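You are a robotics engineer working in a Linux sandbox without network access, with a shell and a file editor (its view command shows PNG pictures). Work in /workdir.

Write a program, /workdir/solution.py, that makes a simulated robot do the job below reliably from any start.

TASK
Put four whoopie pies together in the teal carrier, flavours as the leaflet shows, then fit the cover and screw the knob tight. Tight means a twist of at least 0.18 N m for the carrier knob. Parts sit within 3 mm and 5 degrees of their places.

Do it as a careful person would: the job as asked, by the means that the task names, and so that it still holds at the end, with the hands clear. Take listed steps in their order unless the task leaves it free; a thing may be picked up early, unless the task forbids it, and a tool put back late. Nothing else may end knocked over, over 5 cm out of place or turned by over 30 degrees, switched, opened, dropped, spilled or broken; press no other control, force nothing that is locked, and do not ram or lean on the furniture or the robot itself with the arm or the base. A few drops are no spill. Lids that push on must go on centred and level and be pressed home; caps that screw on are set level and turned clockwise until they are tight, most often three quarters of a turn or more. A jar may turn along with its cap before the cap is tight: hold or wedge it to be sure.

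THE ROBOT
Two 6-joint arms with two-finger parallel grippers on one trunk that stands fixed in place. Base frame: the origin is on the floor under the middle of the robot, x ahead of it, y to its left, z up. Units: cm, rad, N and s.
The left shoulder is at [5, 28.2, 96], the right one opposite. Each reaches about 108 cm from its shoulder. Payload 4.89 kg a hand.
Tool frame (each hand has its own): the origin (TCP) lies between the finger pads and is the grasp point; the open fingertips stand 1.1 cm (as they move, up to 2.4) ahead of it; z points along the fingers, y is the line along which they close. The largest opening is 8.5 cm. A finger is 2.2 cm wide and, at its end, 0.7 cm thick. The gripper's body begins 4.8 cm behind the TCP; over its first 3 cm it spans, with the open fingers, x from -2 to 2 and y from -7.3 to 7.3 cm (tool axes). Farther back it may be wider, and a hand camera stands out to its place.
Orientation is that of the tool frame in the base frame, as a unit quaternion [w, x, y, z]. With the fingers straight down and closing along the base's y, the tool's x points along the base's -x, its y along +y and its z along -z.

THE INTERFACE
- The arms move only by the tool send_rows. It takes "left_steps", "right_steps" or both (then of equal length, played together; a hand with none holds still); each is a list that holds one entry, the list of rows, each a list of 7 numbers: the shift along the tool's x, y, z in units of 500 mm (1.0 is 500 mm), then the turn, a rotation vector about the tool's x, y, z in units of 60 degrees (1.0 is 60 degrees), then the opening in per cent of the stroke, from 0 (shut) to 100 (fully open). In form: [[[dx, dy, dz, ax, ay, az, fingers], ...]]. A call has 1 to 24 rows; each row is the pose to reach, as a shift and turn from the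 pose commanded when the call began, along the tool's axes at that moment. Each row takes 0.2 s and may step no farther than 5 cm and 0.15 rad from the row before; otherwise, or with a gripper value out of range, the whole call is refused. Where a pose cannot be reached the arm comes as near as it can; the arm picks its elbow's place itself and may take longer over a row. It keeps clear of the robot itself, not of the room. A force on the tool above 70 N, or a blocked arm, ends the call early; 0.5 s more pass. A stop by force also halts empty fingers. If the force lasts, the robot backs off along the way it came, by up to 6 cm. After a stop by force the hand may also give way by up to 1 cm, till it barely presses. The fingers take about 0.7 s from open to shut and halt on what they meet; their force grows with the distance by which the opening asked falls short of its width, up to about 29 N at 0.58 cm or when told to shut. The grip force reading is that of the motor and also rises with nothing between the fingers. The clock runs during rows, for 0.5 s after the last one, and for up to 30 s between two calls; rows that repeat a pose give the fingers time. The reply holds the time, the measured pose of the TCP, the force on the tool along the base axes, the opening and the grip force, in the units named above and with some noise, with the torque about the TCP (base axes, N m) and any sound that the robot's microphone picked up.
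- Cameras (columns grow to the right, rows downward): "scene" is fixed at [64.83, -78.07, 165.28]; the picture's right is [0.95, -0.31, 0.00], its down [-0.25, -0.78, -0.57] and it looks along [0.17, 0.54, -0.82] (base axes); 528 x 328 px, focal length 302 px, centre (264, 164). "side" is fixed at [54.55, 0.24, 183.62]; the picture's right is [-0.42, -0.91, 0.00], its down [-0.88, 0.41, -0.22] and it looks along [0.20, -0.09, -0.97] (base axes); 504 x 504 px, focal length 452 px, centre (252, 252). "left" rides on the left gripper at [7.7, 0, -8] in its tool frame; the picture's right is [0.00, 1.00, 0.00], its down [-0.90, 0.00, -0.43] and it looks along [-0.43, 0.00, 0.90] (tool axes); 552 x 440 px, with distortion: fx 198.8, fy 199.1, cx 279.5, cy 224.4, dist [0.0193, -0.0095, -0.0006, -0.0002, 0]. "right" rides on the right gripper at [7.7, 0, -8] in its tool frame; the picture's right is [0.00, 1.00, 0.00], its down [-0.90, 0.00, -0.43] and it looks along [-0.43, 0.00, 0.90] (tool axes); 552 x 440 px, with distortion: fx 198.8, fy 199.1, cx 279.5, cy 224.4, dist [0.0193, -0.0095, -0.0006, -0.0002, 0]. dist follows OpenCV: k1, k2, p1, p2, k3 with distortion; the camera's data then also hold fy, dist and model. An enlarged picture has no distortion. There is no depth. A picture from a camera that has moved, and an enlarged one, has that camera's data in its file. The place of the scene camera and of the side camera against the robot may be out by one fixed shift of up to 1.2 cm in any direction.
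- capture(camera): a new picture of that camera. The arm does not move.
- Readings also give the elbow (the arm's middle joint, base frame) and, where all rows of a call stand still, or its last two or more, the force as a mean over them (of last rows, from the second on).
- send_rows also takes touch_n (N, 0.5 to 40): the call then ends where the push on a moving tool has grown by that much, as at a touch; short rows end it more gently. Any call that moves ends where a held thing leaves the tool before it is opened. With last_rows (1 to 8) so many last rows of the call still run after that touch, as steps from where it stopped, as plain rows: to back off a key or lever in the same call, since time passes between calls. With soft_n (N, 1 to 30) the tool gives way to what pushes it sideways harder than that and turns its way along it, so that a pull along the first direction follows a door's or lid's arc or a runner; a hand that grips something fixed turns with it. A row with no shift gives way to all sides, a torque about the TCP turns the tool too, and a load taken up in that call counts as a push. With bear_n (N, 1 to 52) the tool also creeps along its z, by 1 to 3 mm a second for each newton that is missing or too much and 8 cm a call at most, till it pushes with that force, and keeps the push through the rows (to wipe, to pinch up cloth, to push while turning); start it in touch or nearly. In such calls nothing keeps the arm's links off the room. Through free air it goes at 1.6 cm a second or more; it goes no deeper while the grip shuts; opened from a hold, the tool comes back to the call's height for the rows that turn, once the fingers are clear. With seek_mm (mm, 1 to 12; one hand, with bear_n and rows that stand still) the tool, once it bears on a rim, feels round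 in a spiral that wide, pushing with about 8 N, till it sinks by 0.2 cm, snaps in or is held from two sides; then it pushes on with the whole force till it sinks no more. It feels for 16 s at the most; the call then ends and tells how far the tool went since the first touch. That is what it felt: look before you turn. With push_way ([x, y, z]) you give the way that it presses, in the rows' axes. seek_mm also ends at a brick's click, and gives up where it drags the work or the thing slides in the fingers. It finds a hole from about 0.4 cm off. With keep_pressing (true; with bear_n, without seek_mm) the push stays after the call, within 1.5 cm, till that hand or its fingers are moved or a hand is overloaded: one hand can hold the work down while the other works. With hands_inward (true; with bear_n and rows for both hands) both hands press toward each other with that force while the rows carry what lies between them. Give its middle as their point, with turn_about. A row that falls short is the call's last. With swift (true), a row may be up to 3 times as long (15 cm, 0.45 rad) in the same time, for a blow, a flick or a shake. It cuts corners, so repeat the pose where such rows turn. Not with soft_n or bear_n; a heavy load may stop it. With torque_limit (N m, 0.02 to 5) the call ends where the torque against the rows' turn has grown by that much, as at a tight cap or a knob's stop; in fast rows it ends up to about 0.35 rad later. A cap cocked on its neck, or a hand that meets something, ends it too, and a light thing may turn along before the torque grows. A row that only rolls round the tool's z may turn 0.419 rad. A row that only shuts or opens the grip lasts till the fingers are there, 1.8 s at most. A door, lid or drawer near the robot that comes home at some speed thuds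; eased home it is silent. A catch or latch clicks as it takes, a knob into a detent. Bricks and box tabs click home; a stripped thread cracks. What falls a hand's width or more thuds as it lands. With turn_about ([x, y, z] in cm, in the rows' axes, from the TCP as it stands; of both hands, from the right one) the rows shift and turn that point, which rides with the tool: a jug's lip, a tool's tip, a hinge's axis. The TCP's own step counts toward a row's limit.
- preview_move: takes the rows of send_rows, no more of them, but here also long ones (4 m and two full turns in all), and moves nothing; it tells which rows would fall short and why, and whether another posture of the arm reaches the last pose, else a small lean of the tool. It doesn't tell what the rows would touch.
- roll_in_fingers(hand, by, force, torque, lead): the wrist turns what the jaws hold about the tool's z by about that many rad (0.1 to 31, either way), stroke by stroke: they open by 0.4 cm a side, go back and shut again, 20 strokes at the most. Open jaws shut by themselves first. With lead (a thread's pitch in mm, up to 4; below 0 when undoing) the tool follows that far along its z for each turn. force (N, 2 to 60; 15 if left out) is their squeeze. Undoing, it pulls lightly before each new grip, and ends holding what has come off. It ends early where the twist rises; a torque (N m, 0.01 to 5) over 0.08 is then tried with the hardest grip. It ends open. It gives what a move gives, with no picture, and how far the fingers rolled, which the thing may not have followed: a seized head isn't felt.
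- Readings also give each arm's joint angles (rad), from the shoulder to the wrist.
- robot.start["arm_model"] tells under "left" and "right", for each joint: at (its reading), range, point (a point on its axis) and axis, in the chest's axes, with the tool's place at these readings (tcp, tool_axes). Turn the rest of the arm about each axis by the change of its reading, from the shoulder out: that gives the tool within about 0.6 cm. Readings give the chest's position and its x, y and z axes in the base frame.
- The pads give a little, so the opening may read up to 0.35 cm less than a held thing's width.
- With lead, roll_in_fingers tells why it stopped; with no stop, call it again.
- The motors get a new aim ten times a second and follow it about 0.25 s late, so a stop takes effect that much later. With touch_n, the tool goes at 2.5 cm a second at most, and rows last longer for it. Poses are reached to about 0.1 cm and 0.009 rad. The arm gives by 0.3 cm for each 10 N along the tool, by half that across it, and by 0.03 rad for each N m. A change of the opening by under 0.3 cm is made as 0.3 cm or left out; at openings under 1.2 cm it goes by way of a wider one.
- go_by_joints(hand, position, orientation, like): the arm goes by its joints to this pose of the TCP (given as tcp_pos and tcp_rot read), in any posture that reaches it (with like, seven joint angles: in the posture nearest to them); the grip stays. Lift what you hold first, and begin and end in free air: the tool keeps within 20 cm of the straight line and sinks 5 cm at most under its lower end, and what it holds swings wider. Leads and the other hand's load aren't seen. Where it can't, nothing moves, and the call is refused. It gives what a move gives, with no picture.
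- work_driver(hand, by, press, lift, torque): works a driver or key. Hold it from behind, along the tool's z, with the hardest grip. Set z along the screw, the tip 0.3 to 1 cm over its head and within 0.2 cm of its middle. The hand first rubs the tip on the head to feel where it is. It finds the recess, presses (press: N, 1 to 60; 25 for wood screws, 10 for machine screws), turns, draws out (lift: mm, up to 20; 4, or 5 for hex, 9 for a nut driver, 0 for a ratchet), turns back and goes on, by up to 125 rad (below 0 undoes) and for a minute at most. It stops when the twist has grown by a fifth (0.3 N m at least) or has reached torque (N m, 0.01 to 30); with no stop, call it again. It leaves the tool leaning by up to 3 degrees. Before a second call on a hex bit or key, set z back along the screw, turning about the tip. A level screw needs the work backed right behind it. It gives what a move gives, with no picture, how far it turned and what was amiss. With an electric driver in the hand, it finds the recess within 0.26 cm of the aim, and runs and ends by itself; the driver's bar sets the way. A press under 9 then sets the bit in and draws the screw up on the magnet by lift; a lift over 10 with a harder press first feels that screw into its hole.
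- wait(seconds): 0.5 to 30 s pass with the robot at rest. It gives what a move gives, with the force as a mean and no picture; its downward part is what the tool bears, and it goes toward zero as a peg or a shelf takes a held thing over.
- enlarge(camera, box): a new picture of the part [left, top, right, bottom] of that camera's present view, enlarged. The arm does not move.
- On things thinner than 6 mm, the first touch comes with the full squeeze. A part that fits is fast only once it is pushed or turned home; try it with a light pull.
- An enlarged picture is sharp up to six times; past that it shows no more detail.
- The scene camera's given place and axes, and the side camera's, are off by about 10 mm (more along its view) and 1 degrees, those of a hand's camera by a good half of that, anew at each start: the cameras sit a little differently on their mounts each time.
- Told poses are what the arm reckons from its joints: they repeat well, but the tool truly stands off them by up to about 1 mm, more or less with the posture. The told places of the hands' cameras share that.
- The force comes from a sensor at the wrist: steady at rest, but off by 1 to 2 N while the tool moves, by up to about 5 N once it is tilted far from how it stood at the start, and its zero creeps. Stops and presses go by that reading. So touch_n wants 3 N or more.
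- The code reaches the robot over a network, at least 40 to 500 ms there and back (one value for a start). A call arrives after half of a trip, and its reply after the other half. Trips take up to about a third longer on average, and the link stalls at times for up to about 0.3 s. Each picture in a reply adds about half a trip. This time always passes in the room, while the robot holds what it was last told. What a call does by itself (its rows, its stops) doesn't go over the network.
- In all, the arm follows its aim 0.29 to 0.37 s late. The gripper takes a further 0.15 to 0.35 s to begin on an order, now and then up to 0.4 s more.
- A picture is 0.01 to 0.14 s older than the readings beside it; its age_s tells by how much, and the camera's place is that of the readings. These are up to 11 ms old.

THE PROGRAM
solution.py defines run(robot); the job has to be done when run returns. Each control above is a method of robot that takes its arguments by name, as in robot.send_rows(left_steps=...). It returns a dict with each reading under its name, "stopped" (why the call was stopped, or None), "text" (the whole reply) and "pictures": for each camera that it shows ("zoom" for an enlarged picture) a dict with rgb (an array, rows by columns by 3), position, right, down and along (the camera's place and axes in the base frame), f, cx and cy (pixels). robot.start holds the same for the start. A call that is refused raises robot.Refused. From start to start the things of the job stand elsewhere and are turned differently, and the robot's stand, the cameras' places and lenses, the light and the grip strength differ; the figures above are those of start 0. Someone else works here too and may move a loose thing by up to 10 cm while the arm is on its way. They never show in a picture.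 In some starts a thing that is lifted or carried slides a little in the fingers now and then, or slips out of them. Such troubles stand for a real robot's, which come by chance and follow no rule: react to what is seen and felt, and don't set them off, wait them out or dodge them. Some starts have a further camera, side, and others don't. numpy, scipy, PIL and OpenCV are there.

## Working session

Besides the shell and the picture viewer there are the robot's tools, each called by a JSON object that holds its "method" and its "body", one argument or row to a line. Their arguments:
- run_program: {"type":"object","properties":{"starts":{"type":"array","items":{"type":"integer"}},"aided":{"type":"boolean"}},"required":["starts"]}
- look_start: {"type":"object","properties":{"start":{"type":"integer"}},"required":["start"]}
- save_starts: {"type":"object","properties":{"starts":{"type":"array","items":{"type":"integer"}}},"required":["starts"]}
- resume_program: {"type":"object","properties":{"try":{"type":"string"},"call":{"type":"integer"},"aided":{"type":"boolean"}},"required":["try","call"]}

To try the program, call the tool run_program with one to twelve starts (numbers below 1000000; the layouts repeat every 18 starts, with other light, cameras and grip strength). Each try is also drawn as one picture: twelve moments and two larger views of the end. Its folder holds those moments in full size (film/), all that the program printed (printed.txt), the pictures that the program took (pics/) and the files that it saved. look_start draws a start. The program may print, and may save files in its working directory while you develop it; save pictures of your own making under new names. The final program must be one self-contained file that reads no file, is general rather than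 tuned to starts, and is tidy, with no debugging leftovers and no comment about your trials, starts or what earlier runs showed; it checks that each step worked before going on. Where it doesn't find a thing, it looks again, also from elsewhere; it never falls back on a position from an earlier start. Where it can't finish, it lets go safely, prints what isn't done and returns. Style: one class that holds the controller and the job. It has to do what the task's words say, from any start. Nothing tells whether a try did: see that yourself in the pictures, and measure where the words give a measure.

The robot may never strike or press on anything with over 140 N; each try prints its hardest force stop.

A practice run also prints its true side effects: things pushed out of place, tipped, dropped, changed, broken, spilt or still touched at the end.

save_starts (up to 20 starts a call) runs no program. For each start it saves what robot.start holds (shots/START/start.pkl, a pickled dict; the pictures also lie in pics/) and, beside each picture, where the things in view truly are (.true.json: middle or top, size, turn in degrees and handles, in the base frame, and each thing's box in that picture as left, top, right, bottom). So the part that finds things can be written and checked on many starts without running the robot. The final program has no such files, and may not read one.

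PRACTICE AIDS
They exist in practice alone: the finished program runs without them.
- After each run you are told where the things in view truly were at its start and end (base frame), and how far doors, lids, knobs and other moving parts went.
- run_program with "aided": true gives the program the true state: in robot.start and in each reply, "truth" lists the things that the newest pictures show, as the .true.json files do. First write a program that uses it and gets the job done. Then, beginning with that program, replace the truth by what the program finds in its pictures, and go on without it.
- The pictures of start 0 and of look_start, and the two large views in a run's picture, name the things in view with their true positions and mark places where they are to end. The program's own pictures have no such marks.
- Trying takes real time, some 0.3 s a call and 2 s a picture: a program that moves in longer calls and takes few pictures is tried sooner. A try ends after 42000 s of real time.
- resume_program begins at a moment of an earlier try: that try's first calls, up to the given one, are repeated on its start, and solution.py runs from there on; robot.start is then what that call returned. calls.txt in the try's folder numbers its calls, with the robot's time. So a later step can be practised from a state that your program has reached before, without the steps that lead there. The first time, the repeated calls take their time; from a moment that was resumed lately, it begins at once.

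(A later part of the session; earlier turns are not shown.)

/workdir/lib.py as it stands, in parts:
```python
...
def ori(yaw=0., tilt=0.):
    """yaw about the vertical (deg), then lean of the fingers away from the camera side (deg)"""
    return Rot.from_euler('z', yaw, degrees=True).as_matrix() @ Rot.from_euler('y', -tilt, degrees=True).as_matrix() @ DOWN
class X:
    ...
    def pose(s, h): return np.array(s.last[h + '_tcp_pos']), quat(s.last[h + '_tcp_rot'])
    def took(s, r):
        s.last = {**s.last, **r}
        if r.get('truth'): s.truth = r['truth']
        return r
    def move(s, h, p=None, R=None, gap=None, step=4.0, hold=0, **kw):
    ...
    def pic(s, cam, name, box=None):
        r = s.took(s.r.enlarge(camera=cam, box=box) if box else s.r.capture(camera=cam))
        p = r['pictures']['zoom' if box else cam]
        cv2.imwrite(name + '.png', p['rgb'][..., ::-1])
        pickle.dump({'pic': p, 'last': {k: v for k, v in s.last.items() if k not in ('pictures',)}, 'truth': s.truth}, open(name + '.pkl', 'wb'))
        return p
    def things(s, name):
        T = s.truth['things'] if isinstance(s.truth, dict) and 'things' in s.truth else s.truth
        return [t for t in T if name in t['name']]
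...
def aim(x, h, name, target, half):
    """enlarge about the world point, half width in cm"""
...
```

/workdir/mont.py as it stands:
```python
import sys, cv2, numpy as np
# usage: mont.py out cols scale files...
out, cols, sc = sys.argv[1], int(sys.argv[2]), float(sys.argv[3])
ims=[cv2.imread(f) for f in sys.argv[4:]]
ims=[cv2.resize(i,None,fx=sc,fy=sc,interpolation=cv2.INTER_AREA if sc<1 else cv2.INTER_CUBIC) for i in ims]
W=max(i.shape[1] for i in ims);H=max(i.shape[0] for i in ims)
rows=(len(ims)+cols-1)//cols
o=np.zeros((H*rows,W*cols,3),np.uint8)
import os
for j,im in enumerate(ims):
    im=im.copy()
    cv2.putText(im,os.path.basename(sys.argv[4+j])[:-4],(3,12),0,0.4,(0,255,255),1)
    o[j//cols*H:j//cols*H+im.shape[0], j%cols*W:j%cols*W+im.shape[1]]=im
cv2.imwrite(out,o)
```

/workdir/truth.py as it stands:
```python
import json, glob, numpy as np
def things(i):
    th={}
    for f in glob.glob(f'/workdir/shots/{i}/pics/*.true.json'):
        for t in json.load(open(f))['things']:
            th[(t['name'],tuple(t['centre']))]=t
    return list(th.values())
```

View /workdir/v/a.png

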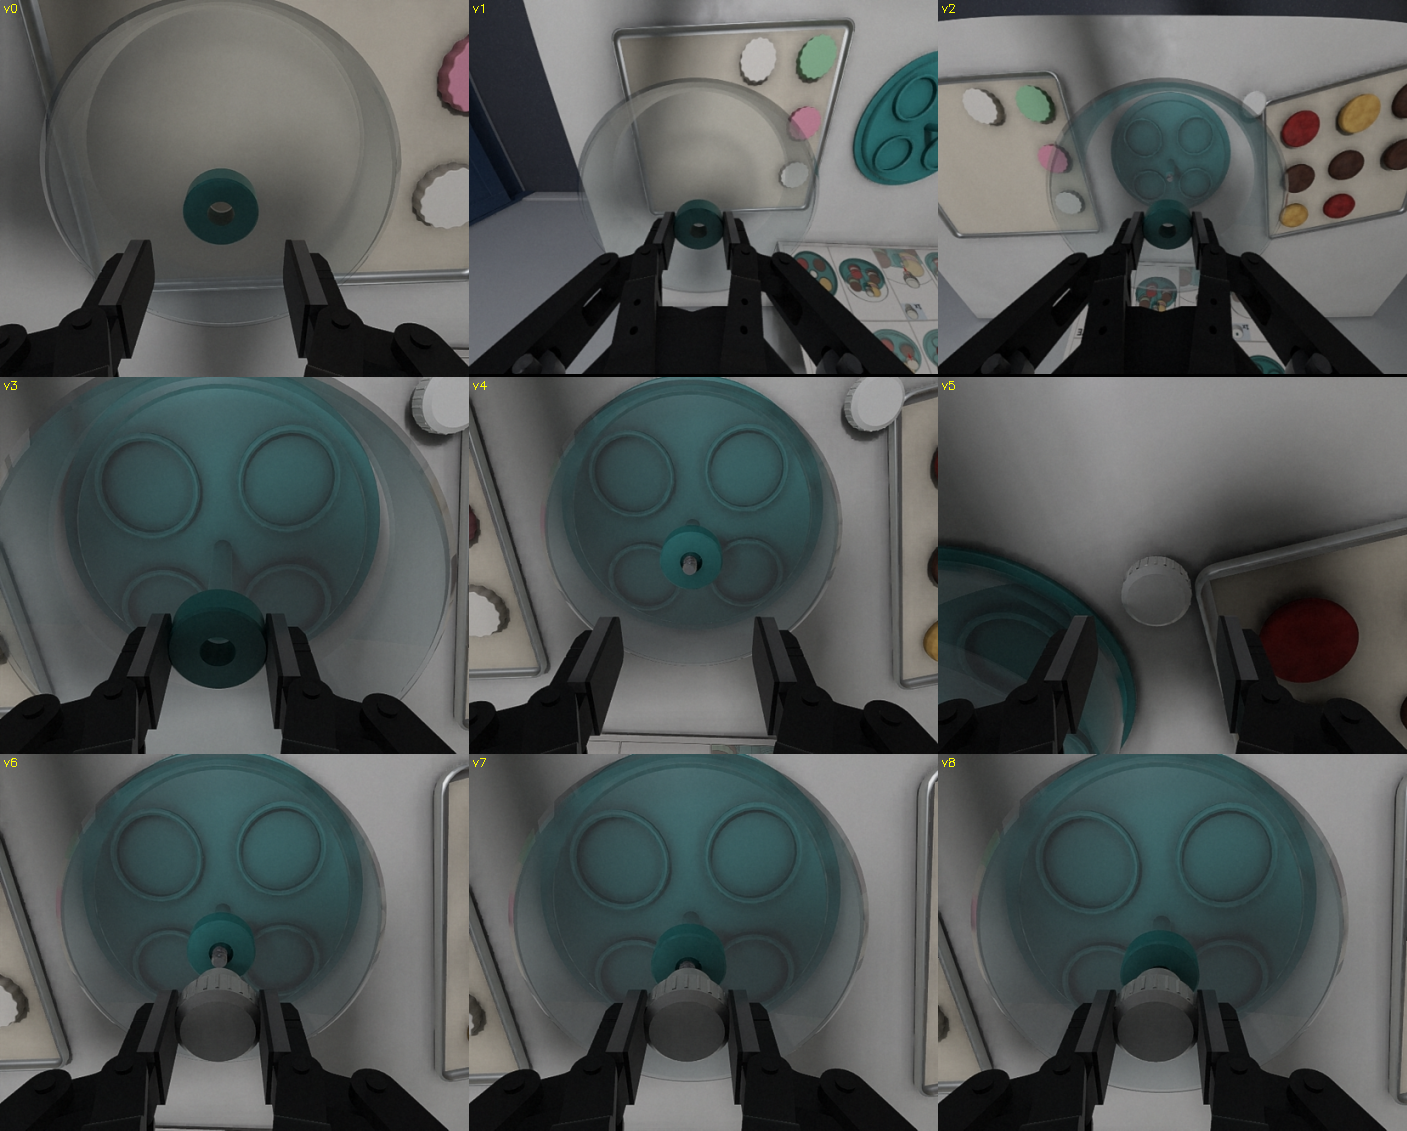

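```bash
cd /workdir; cat > e6.py <<'E'
def run(robot):
    x = X(robot); h = 'right'
    x.took(robot.wait(seconds=0.5)); x.cmd[h] = x.pose(h); x.gap[h] = 0
    def rep(tag):
        k = x.things('knob')[0]; c = x.things('pie carrier')[0]; l = x.last
        print(tag, l['time_s'], l['right_tcp_pos'], 'j6', l['right_joint angles'][6], 'gap', l['right_finger_gap'], l['right_grip_force'], 'F', l['right_ft_force'], 'T', l['right_torque'], '| knob', k['centre'], k['yaw'], k['tilt'], 'car', c['centre'][:2], c['yaw'])
    rep('start')
    r = x.took(robot.send_rows(right_steps=[[[0, 0, 0, 0, 0, 0, 0]] * 8], bear_n=6)); rep('bear'); print(r['text'].split('chest axes')[1][55:])
    for i in range(3):
        r = x.took(robot.send_rows(right_steps=[[[0, 0, 0, 0, 0, 0.12 * k, 0] for k in range(1, 7)]], bear_n=6, torque_limit=0.25)); rep('turn'); print(r['stopped'])
    for i in range(10):
        r = x.took(robot.roll_in_fingers(hand=h, by=6.0, force=25, torque=0.25, lead=1.25)); rep('roll'); print(r['stopped'], r['text'].split('chest axes')[1][55:], r['text'][:r['text'].find('time_s')])
        if x.things('knob')[0]['centre'][2] < 83.95: break
    x.pic(h, 'w0', [140, 110, 420, 330])
E
cat lib.py e0.py e6.py > solution.py
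```

```text
(no output)
```

{"method": "resume_program", "body": {
  "try": "008_start12",
  "call": 40,
  "aided": true
}}

```text
start 12: the program ran to its end; ended at 259 s after 12 calls; force stops 0; side effects: none; picture: runs/009_start12/film.png
truly, at the start (base frame, cm): pie carrier middle [76.8, -15.1, 78.8], turned -87.0 degrees; chocolate cake cap middle [79.8, 7.5, 75.3], turned -165.0 degrees; marshmallow filling middle [84.8, -34.7, 75.0], turned -88.0 degrees; chocolate cake cap middle [77.6, 15.8, 75.3], turned -75.0 degrees; red velvet cake cap middle [71.5, 5.3, 75.3], turned -125.0 degrees; marshmallow filling middle [68.4, -43.4, 75.0], turned -88.0 degrees; red velvet cake cap middle [85.9, 18.0, 75.3], turned -5.0 degrees; chocolate cake cap middle [75.4, 24.1, 75.3], turned -85.0 degrees; mint filling middle [68.0, -35.4, 75.0], turned -88.0 degrees; chocolate cake cap middle [67.1, 21.9, 75.3], turned 65.0 degrees; vanilla cake cap middle [69.3, 13.6, 75.3], turned -45.0 degrees; strawberry filling middle [76.3, -35.0, 75.0], turned -88.0 degrees; vanilla cake cap middle [88.1, 9.7, 75.3], turned 135.0 degrees; carrier cover middle [82.4, -51.1, 78.3], turned -88.0 degrees; carrier knob middle [83.7, 26.3, 75.9], turned -75.0 degrees
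truly, at the end (base frame, cm): pie carrier middle [76.7, -15.0, 78.8], turned -87.0 degrees; chocolate cake cap middle [79.8, 7.5, 75.3], turned -165.0 degrees; marshmallow filling middle [84.8, -34.7, 75.0], turned -88.0 degrees; chocolate cake cap middle [77.6, 15.8, 75.3], turned -75.0 degrees; red velvet cake cap middle [71.5, 5.3, 75.3], turned -125.0 degrees; marshmallow filling middle [68.4, -43.4, 75.0], turned -88.0 degrees; red velvet cake cap middle [85.9, 18.0, 75.3], turned -5.0 degrees; chocolate cake cap middle [75.4, 24.1, 75.3], turned -85.0 degrees; mint filling middle [68.0, -35.4, 75.0], turned -88.0 degrees; chocolate cake cap middle [67.1, 21.9, 75.3], turned 65.0 degrees; vanilla cake cap middle [69.3, 13.6, 75.3], turned -45.0 degrees; strawberry filling middle [76.3, -35.0, 75.0], turned -88.0 degrees; vanilla cake cap middle [88.1, 9.7, 75.3], turned 135.0 degrees; carrier cover middle [76.7, -15.0, 78.5], turned -88.0 degrees; carrier knob middle [76.7, -15.0, 83.9], turned -103.0 degrees; cake tray middle [77.6, 15.8, 74.5], turned -75.0 degrees
start 58.1 [76.73, -15.08, 87.34] j6 0.188 gap 3.27 18.8 F [0.0, 0.6, -0.9] T [-0.09, 0.01, 0.0] | knob [76.8, -15.0, 85.0] -75.0 0 car [76.7, -15.0] -87.0
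bear 61.0 [76.74, -15.05, 87.0] j6 0.188 gap 3.27 31.5 F [-1.5, 0.1, 3.9] T [-0.07, -0.04, 0.0] | knob [76.8, -15.0, 84.6] -75.0 0 car [76.7, -15.0] -87.0
1.0]]
turn 63.0 [76.72, -15.0, 86.99] j6 0.937 gap 3.27 31.9 F [-0.6, 0.3, 3.6] T [-0.21, -0.01, 0.03] | knob [76.8, -15.0, 84.6] -118.0 0 car [76.8, -15.0] -87.0
None
turn 64.9 [76.78, -14.99, 86.97] j6 1.698 gap 3.27 31.8 F [1.2, 1.5, 5.8] T [-0.06, -0.04, 0.05] | knob [76.8, -15.0, 84.6] -161.0 0 car [76.8, -15.0] -87.0
None
turn 66.8 [76.85, -15.0, 86.97] j6 2.447 gap 3.27 31.4 F [0.9, 1.2, 6.8] T [-0.04, 0.02, 0.03] | knob [76.7, -15.0, 84.6] 156.0 0 car [76.7, -15.0] -87.0
None
roll 96.1 [76.79, -15.09, 86.9] j6 2.164 gap 4.89 0.1 F [-0.8, -0.3, -0.3] T [0.05, -0.1, 0.0] | knob [76.7, -15.0, 84.5] 172.0 0 car [76.7, -15.0] -87.0
None ingers rolled: 6.004
strokes: 3 
roll 126.3 [76.79, -15.09, 86.85] j6 1.878 gap 4.89 0.0 F [0.2, 0.5, -0.3] T [-0.06, 0.03, 0.0] | knob [76.7, -15.0, 84.3] -171.0 0 car [76.7, -15.0] -87.0
None ingers rolled: 6.004
strokes: 3 
roll 156.3 [76.76, -15.06, 86.82] j6 1.593 gap 4.89 0.0 F [-0.1, -0.1, 1.0] T [0.01, 0.0, 0.0] | knob [76.7, -15.0, 84.2] -155.0 0 car [76.7, -15.0] -87.0
None ingers rolled: 6.004
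strokes: 3 
roll 186.8 [76.75, -15.06, 86.79] j6 1.309 gap 4.89 0.1 F [0.1, 0.0, 0.0] T [-0.01, 0.01, 0.01] | knob [76.7, -15.0, 84.1] -139.0 0 car [76.7, -15.0] -87.0
None ingers rolled: 6.004
strokes: 3 
roll 217.6 [76.75, -15.07, 86.74] j6 1.028 gap 4.89 0.1 F [-0.2, 0.5, -0.3] T [-0.09, -0.03, -0.02] | knob [76.7, -15.0, 84.0] -123.0 0 car [76.7, -15.0] -87.0
None ingers rolled: 6.004
strokes: 3 
roll 258.6 [76.73, -15.08, 86.66] j6 0.656 gap 4.89 0.0 F [0.5, -0.1, 0.0] T [0.01, 0.08, -0.01] | knob [76.7, -15.0, 83.9] -103.0 0 car [76.7, -15.0] -87.0
the twist at the wrist rose to the torque asked for ingers rolled: 5.061
strokes: 5
stopped: the twist at the wrist rose to the torque asked for
```

```bash
cd /workdir; tail -3 runs/009_start12/calls.txt; cat > e7.py <<'E'
def run(robot):
    x = X(robot); h = 'right'
    x.took(robot.wait(seconds=0.5)); x.cmd[h] = x.pose(h); x.gap[h] = 0
    def rep(tag):
        k = x.things('knob')[0]; c = x.things('pie carrier')[0]; l = x.last
        print(tag, l['right_tcp_pos'][2], 'j6', l['right_joint angles'][6], 'gf', l['right_grip_force'], 'Fz', l['right_ft_force'][2], 'Tz', l['right_torque'][2], '| knob', k['centre'][2], k['yaw'], 'car', c['yaw'], r['stopped'], [(a, r[a]) for a in r if 'sound' in a or 'hear' in a])
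    r = x.move(h, gap=0, hold=3); rep('grip')
    for i in range(8):
        r = x.took(robot.send_rows(right_steps=[[[0, 0, 0, 0, 0, -0.02 * k, 0] for k in range(1, 9)]], bear_n=4)); rep('back')
    for i in range(24):
        r = x.took(robot.send_rows(right_steps=[[[0, 0, 0, 0, 0, 0.02 * k, 0] for k in range(1, 9)]], bear_n=20)); rep('turn')
E
cat lib.py e0.py e7.py > solution.py
```

```text
50 217.6 s roll_in_fingers
51 258.6 s roll_in_fingers
52 258.6 s enlarge
```

{"method": "resume_program", "body": {
  "try": "009_start12",
  "call": 52,
  "aided": true
}}

```text
start 12: the program ran to its end; ended at 334 s after 34 calls; force stops 0; side effects: pie lid is still touched; pie knob is still touched; picture: runs/010_start12/film.png
truly, at the start (base frame, cm): pie carrier middle [76.8, -15.1, 78.8], turned -87.0 degrees; chocolate cake cap middle [79.8, 7.5, 75.3], turned -165.0 degrees; marshmallow filling middle [84.8, -34.7, 75.0], turned -88.0 degrees; chocolate cake cap middle [77.6, 15.8, 75.3], turned -75.0 degrees; red velvet cake cap middle [71.5, 5.3, 75.3], turned -125.0 degrees; marshmallow filling middle [68.4, -43.4, 75.0], turned -88.0 degrees; red velvet cake cap middle [85.9, 18.0, 75.3], turned -5.0 degrees; chocolate cake cap middle [75.4, 24.1, 75.3], turned -85.0 degrees; mint filling middle [68.0, -35.4, 75.0], turned -88.0 degrees; chocolate cake cap middle [67.1, 21.9, 75.3], turned 65.0 degrees; vanilla cake cap middle [69.3, 13.6, 75.3], turned -45.0 degrees; strawberry filling middle [76.3, -35.0, 75.0], turned -88.0 degrees; vanilla cake cap middle [88.1, 9.7, 75.3], turned 135.0 degrees; carrier cover middle [82.4, -51.1, 78.3], turned -88.0 degrees; carrier knob middle [83.7, 26.3, 75.9], turned -75.0 degrees
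truly, at the end (base frame, cm): pie carrier middle [76.8, -15.0, 78.8], turned -88.0 degrees; chocolate cake cap middle [79.8, 7.5, 75.3], turned -165.0 degrees; marshmallow filling middle [84.8, -34.7, 75.0], turned -88.0 degrees; chocolate cake cap middle [77.6, 15.8, 75.3], turned -75.0 degrees; red velvet cake cap middle [71.5, 5.3, 75.3], turned -125.0 degrees; marshmallow filling middle [68.4, -43.4, 75.0], turned -88.0 degrees; red velvet cake cap middle [85.9, 18.0, 75.3], turned -5.0 degrees; chocolate cake cap middle [75.4, 24.1, 75.3], turned -85.0 degrees; mint filling middle [68.0, -35.4, 75.0], turned -88.0 degrees; chocolate cake cap middle [67.1, 21.9, 75.3], turned 65.0 degrees; vanilla cake cap middle [69.3, 13.6, 75.3], turned -45.0 degrees; strawberry filling middle [76.3, -35.0, 75.0], turned -88.0 degrees; vanilla cake cap middle [88.1, 9.7, 75.3], turned 135.0 degrees; carrier cover middle [76.9, -14.9, 78.5], turned -89.0 degrees; carrier knob middle [76.8, -15.0, 83.9], turned -125.0 degrees; cake tray middle [77.6, 15.8, 74.5], turned -75.0 degrees
 86.67 j6 0.325 gf 32.4 Fz 4.7 Tz -0.05 | knob 83.9 -84.0 car -87.0 None []
back 86.67 j6 0.157 gf 33.1 Fz 4.2 Tz -0.03 | knob 83.9 -74.0 car -87.0 None []
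back 86.67 j6 -0.016 gf 32.7 Fz 4.7 Tz -0.04 | knob 83.9 -64.0 car -87.0 None []
back 86.68 j6 -0.185 gf 33.0 Fz 4.6 Tz -0.04 | knob 83.9 -55.0 car -87.0 None []
back 86.68 j6 -0.349 gf 33.3 Fz 4.3 Tz -0.04 | knob 83.9 -45.0 car -87.0 None []
back 86.68 j6 -0.513 gf 32.6 Fz 4.5 Tz -0.05 | knob 83.9 -36.0 car -87.0 None []
back 86.68 j6 -0.681 gf 33.0 Fz 2.4 Tz -0.04 | knob 83.9 -26.0 car -87.0 None []
turn 86.68 j6 -0.517 gf 32.7 Fz 20.3 Tz 0.02 | knob 83.9 -36.0 car -87.0 None []
turn 86.67 j6 -0.353 gf 33.0 Fz 20.3 Tz 0.04 | knob 83.9 -45.0 car -87.0 None []
turn 86.67 j6 -0.187 gf 33.1 Fz 21.4 Tz 0.03 | knob 83.9 -55.0 car -87.0 None []
turn 86.66 j6 -0.019 gf 33.1 Fz 21.3 Tz 0.02 | knob 83.9 -64.0 car -87.0 None []
turn 86.66 j6 0.152 gf 33.4 Fz 18.6 Tz 0.03 | knob 83.9 -74.0 car -87.0 None []
turn 86.66 j6 0.318 gf 32.6 Fz 20.3 Tz 0.05 | knob 83.9 -84.0 car -87.0 None []
turn 86.65 j6 0.476 gf 32.4 Fz 20.0 Tz 0.21 | knob 83.9 -93.0 car -87.0 None []
turn 86.63 j6 0.644 gf 32.8 Fz 20.5 Tz 0.37 | knob 83.9 -101.0 car -87.0 None []
turn 86.59 j6 0.801 gf 32.8 Fz 20.1 Tz 0.55 | knob 83.9 -109.0 car -87.0 None []
turn 86.56 j6 0.967 gf 32.9 Fz 20.1 Tz 0.77 | knob 83.9 -116.0 car -88.0 None []
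turn 86.47 j6 1.133 gf 33.0 Fz 19.8 Tz 0.69 | knob 83.9 -121.0 car -88.0 None []
turn 86.33 j6 1.309 gf 32.7 Fz 18.4 Tz 0.36 | knob 83.9 -122.0 car -88.0 None []
turn 86.16 j6 1.487 gf 32.7 Fz 20.3 Tz 0.27 | knob 83.9 -122.0 car -88.0 None []
turn 85.95 j6 1.637 gf 32.7 Fz 18.8 Tz 0.62 | knob 83.9 -122.0 car -88.0 None []
turn 85.78 j6 1.812 gf 32.4 Fz 18.4 Tz 0.49 | knob 83.9 -123.0 car -88.0 None []
turn 85.61 j6 1.986 gf 33.5 Fz 18.2 Tz 0.22 | knob 83.9 -123.0 car -88.0 None []
turn 85.46 j6 2.136 gf 32.7 Fz 18.0 Tz 0.74 | knob 83.9 -123.0 car -88.0 None []
turn 85.27 j6 2.314 gf 32.7 Fz 18.9 Tz 0.53 | knob 83.9 -124.0 car -88.0 None []
turn 85.1 j6 2.489 gf 32.8 Fz 17.4 Tz 0.36 | knob 83.9 -124.0 car -88.0 None []
turn 84.97 j6 2.648 gf 32.9 Fz 18.0 Tz 0.6 | knob 83.9 -124.0 car -88.0 None []
turn 84.81 j6 2.817 gf 32.5 Fz 17.0 Tz 0.57 | knob 83.9 -125.0 car -88.0 None []
turn 84.71 j6 2.981 gf 32.2 Fz 20.3 Tz 0.55 | knob 83.9 -125.0 car -88.0 None []
turn 84.71 j6 3.044 gf 33.0 Fz 20.5 Tz 0.49 | knob 83.9 -125.0 car -88.0 None []
turn 84.71 j6 3.047 gf 32.9 Fz 20.9 Tz 0.34 | knob 83.9 -125.0 car -88.0 None []
```

```bash
cd /workdir; head -3 runs/010_start12/printed.txt
```

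```text
grip 86.67 j6 0.654 gf 32.3 Fz 1.4 Tz -0.1 | knob 83.9 -103.0 car -87.0 None []
back 86.67 j6 0.494 gf 32.8 Fz 5.1 Tz -0.19 | knob 83.9 -94.0 car -87.0 None []
back 86.67 j6 0.325 gf 32.4 Fz 4.7 Tz -0.05 | knob 83.9 -84.0 car -87.0 None []
```

```bash
cd /workdir; cat > e8.py <<'E'
def tip(g): return np.interp(g, [3.2, 4.4, 5, 6.4, 8.5], [2.35, 2.2, 2.1, 1.79, 1.1])
LOG = open('log.txt', 'w')
def log(*a): print(*a, file=LOG, flush=True)
_print = print
def print(*a, **k):
    _print(*a, file=LOG, flush=True)
def near(x, name, p, flat=None):
    return min([t for t in x.things(name) if flat is None or (t['tilt'] > 90) == flat], key=lambda t: np.linalg.norm(np.array(t['centre'][:len(p)]) - p))
def snap(x, h, tag, target, half):
    x.n += 1; aim(x, h, '%03d_%s_%s' % (x.n, h, tag), target, half)
def held(x, h, name, tag, r=None):
    p, R = x.pose(h); t = near(x, name, p - [0, 0, 2]); l = x.last
    log('    ', tag, l['time_s'], (R.T @ (np.array(t['centre']) - p)).round(2), 'tilt', t['tilt'], 'z', t['centre'][2], 'gap', l[h + '_finger_gap'], l[h + '_grip_force'], [(a, l[a]) for a in (r or {}) if 'sound' in a or 'hear' in a])
def watch(x, tag):
    for t in x.truth:
        k = t['name']
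        if k in ('pie carrier', 'carrier cover', 'cake tray', 'filling tray', 'leaflet'):
            c = np.array(t['centre'])
            if k in x.seen and np.linalg.norm(c - x.seen[k][0]) > 0.25 and c[2] == x.seen[k][0][2]: log('MOVED', tag, k, x.seen[k], c, t['yaw'])
            x.seen[k] = (c, t['yaw'])
def carry(x, h, name, flat, src, well, up, opn, shut, zc, foot, pics):
    x.move(h, [src[0], src[1], 87], ori(0), gap=opn); x.move(h, [src[0], src[1], 83], hold=2); watch(x, 'to pick'); snap(x, h, 'pick', src, 7)
    t = near(x, name, src[:2], flat); c = np.array(t['centre']); z = t['foot_top_z'][0] + up + tip(shut + .1)
    log(h, name, flat, c, 'MOVED part %s' % (c - src).round(1) if np.linalg.norm(c[:2] - src[:2]) > 0.25 else '')
    x.move(h, [c[0], c[1], 81]); x.move(h, [c[0], c[1], z], step=1.5); held(x, h, name, 'open'); x.move(h, gap=shut, hold=2); held(x, h, name, 'grip')
    r = x.move(h, [c[0], c[1], zc], step=2); held(x, h, name, 'up  ', r)
    dst, yaw, lean = well()
    r = x.move(h, [dst[0], dst[1], zc], ori(yaw), step=3, hold=2); held(x, h, name, 'over', r); watch(x, 'carry')
    if r['stopped'] or x.last[h + '_finger_gap'] - shut < 0.06:
        x.took(x.r.wait(seconds=2)); x.took(x.r.capture(camera='scene')); snap(x, h, 'lost', x.pose(h)[0] - [0, 0, 10], 20); held(x, h, name, 'LOST?')
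        if x.last[h + '_finger_gap'] - shut < 0.06:
            x.move(h, gap=opn, hold=1); return None
    if pics: snap(x, h, 'hover', dst, 16)
    dst, yaw, lean = well()
    zz = foot + up + tip(shut + .1)
    x.move(h, [dst[0], dst[1], zc], ori(yaw)); r = x.move(h, [dst[0], dst[1], zz + 0.8], step=2, hold=1); held(x, h, name, 'low ', r); watch(x, 'low')
    if pics: snap(x, h, 'low', dst, 16)
    x.move(h, [dst[0], dst[1], zz + 0.03], step=0.15, touch_n=3); held(x, h, name, 'down')
    x.move(h, gap=opn, hold=1); x.move(h, [dst[0], dst[1], max(zz + 6, 86.5 if pics else 0)], hold=2)
    if pics: snap(x, h, 'check', dst, 12)
    t = near(x, name, [*dst[:2], foot + .8]); log('   err', (np.array(t['centre'][:2]) - dst[:2]).round(2), t['foot_top_z'], t['tilt'])
    return np.array(t['centre'])
def run(robot):
    x = X(robot); x.seen = {}; watch(x, 'start'); things = list(x.truth)
    for h, y, nm in (('left', 17, 'cap'), ('right', -30, 'filling')):
        x.move('right' if h == 'left' else 'left', [58, -35 if h == 'left' else 42, 103])
        x.move(h, [80, y, 103], ori(0), hold=2); x.n += 1; x.pic(h, '%03d_%s_survey' % (x.n, h), [100, 0, 460, 287])
        Q = np.mean([t['centre'] for t in things if nm in t['name']], 0) - ([3, 0, 0] if h == 'left' else 0)
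        for yaw, lean, z in ((0, 0, 88), (-85, 0, 88), (-45, 20, 90), (0, -18, 88), (45, 20, 90), (85, 0, 88)):
            R = ori(yaw, lean); p = Q + R @ [0, 0, -1] * (z - Q[2]) * 0.7; p[2] = z
            x.move(h, p, R, hold=2); snap(x, h, 'cal', Q, 15)
        x.move(h, [70, y, 95], ori(0))
    def W(i):
        def f():
            cs = x.things('pie carrier'); x.car = cs[0] if cs else x.car; C = np.array(x.car['centre'][:2]); cy = (x.car['yaw'] + 45) % 90 - 45
            a, y = ((-135, 20), (45, 15), (-45, -15), (135, -20))[i]
            return np.array([*(C + 6.0 * np.array([np.cos(np.radians(cy + a)), np.sin(np.radians(cy + a))])), 76]), cy + y, 0
        return f
    x.car = [t for t in things if t['name'] == 'pie carrier'][0]
    rec = [('red velvet', 'marsh'), ('vanilla', 'straw'), ('chocolate', 'mint'), ('chocolate', 'marsh')]
    spot = None
    def take(n, tilt):
        t = min([t for t in things if n in t['name'] and (t['tilt'] > 90) == tilt], key=lambda t: t['centre'][1]); things.remove(t); return np.array(t['centre'])
    def relay(n, flat, c, up, opn=6.1, shut=4.6):
        if np.linalg.norm(c[:2] - [6, -42]) < 90: return c
        x.move('right', [70, -30, 92]); r = carry(x, 'left', n, flat, c, lambda: (spot, 0, 0), up, opn, shut, 80.5, 74.4, False); x.move('left', [68, 38, 92]); return r
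    for i, (cake, fil) in enumerate(rec):
        c = take(cake, True)
        if spot is None: spot = c
        c = relay(cake, True, c, 0.9)
        if c is not None: carry(x, 'right', cake, True, c, W(i), 0.9, 6.1, 4.6, 87.5, 75.4, True)
    for i, (cake, fil) in enumerate(rec):
        carry(x, 'right', fil, False, take(fil, False), W(i), 0.25, 5.6, 4.3, 87, 77.2, True)
    for i, (cake, fil) in enumerate(rec):
        c = relay(cake, False, take(cake, False), 0.2)
        if c is not None: carry(x, 'right', cake, False, c, W(i), 0.2, 6.1, 4.6, 87, 78.5, True)
    k = relay('knob', False, take('knob', False), 1.6, 4.4, 2.9)
    C = lambda: (np.array([*x.things('pie carrier')[0]['centre'][:2], 76]) if x.things('pie carrier') else np.array([*x.car['centre'][:2], 76]), 0, 0)
    h = 'right'; cov = take('cover', False); W(0)()
    x.move(h, [70, -30, 92], ori(0), gap=5)
    x.move(h, [*cov[:2], 90], hold=2); snap(x, h, 'hub', cov + [0, 0, 3], 7); cov = np.array(x.things('cover')[0]['centre']); watch(x, 'hub')
    x.move(h, [*cov[:2], 83.25], step=1.5); x.move(h, gap=3.0, hold=3); held(x, h, 'cover', 'grip')
    r = x.move(h, [*cov[:2], 94], step=2); held(x, h, 'cover', 'up', r)
    r = x.move(h, [*C()[0][:2], 94], step=3, hold=2); held(x, h, 'cover', 'over', r); snap(x, h, 'coverhover', C()[0], 15); watch(x, 'cover')
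    if r['stopped']: return
    c = C()[0]; x.move(h, [*c[:2], 94]); x.move(h, [*c[:2], 87], step=2, hold=2); held(x, h, 'cover', 'low'); snap(x, h, 'coverlow', c, 15)
    x.move(h, [*c[:2], 82.5], step=0.3, touch_n=6); log(x.things('cover'))
    x.move(h, gap=5, hold=2); x.move(h, [*c[:2], 92], hold=2); snap(x, h, 'covercheck', c, 15)
    if k is not None: carry(x, h, 'knob', False, k, C, 1.6, 4.4, 2.8, 90, 83.2, True)
    log('done', x.last['time_s'])
E
cat lib.py e8.py > solution.py
```

```text
(no output)
```

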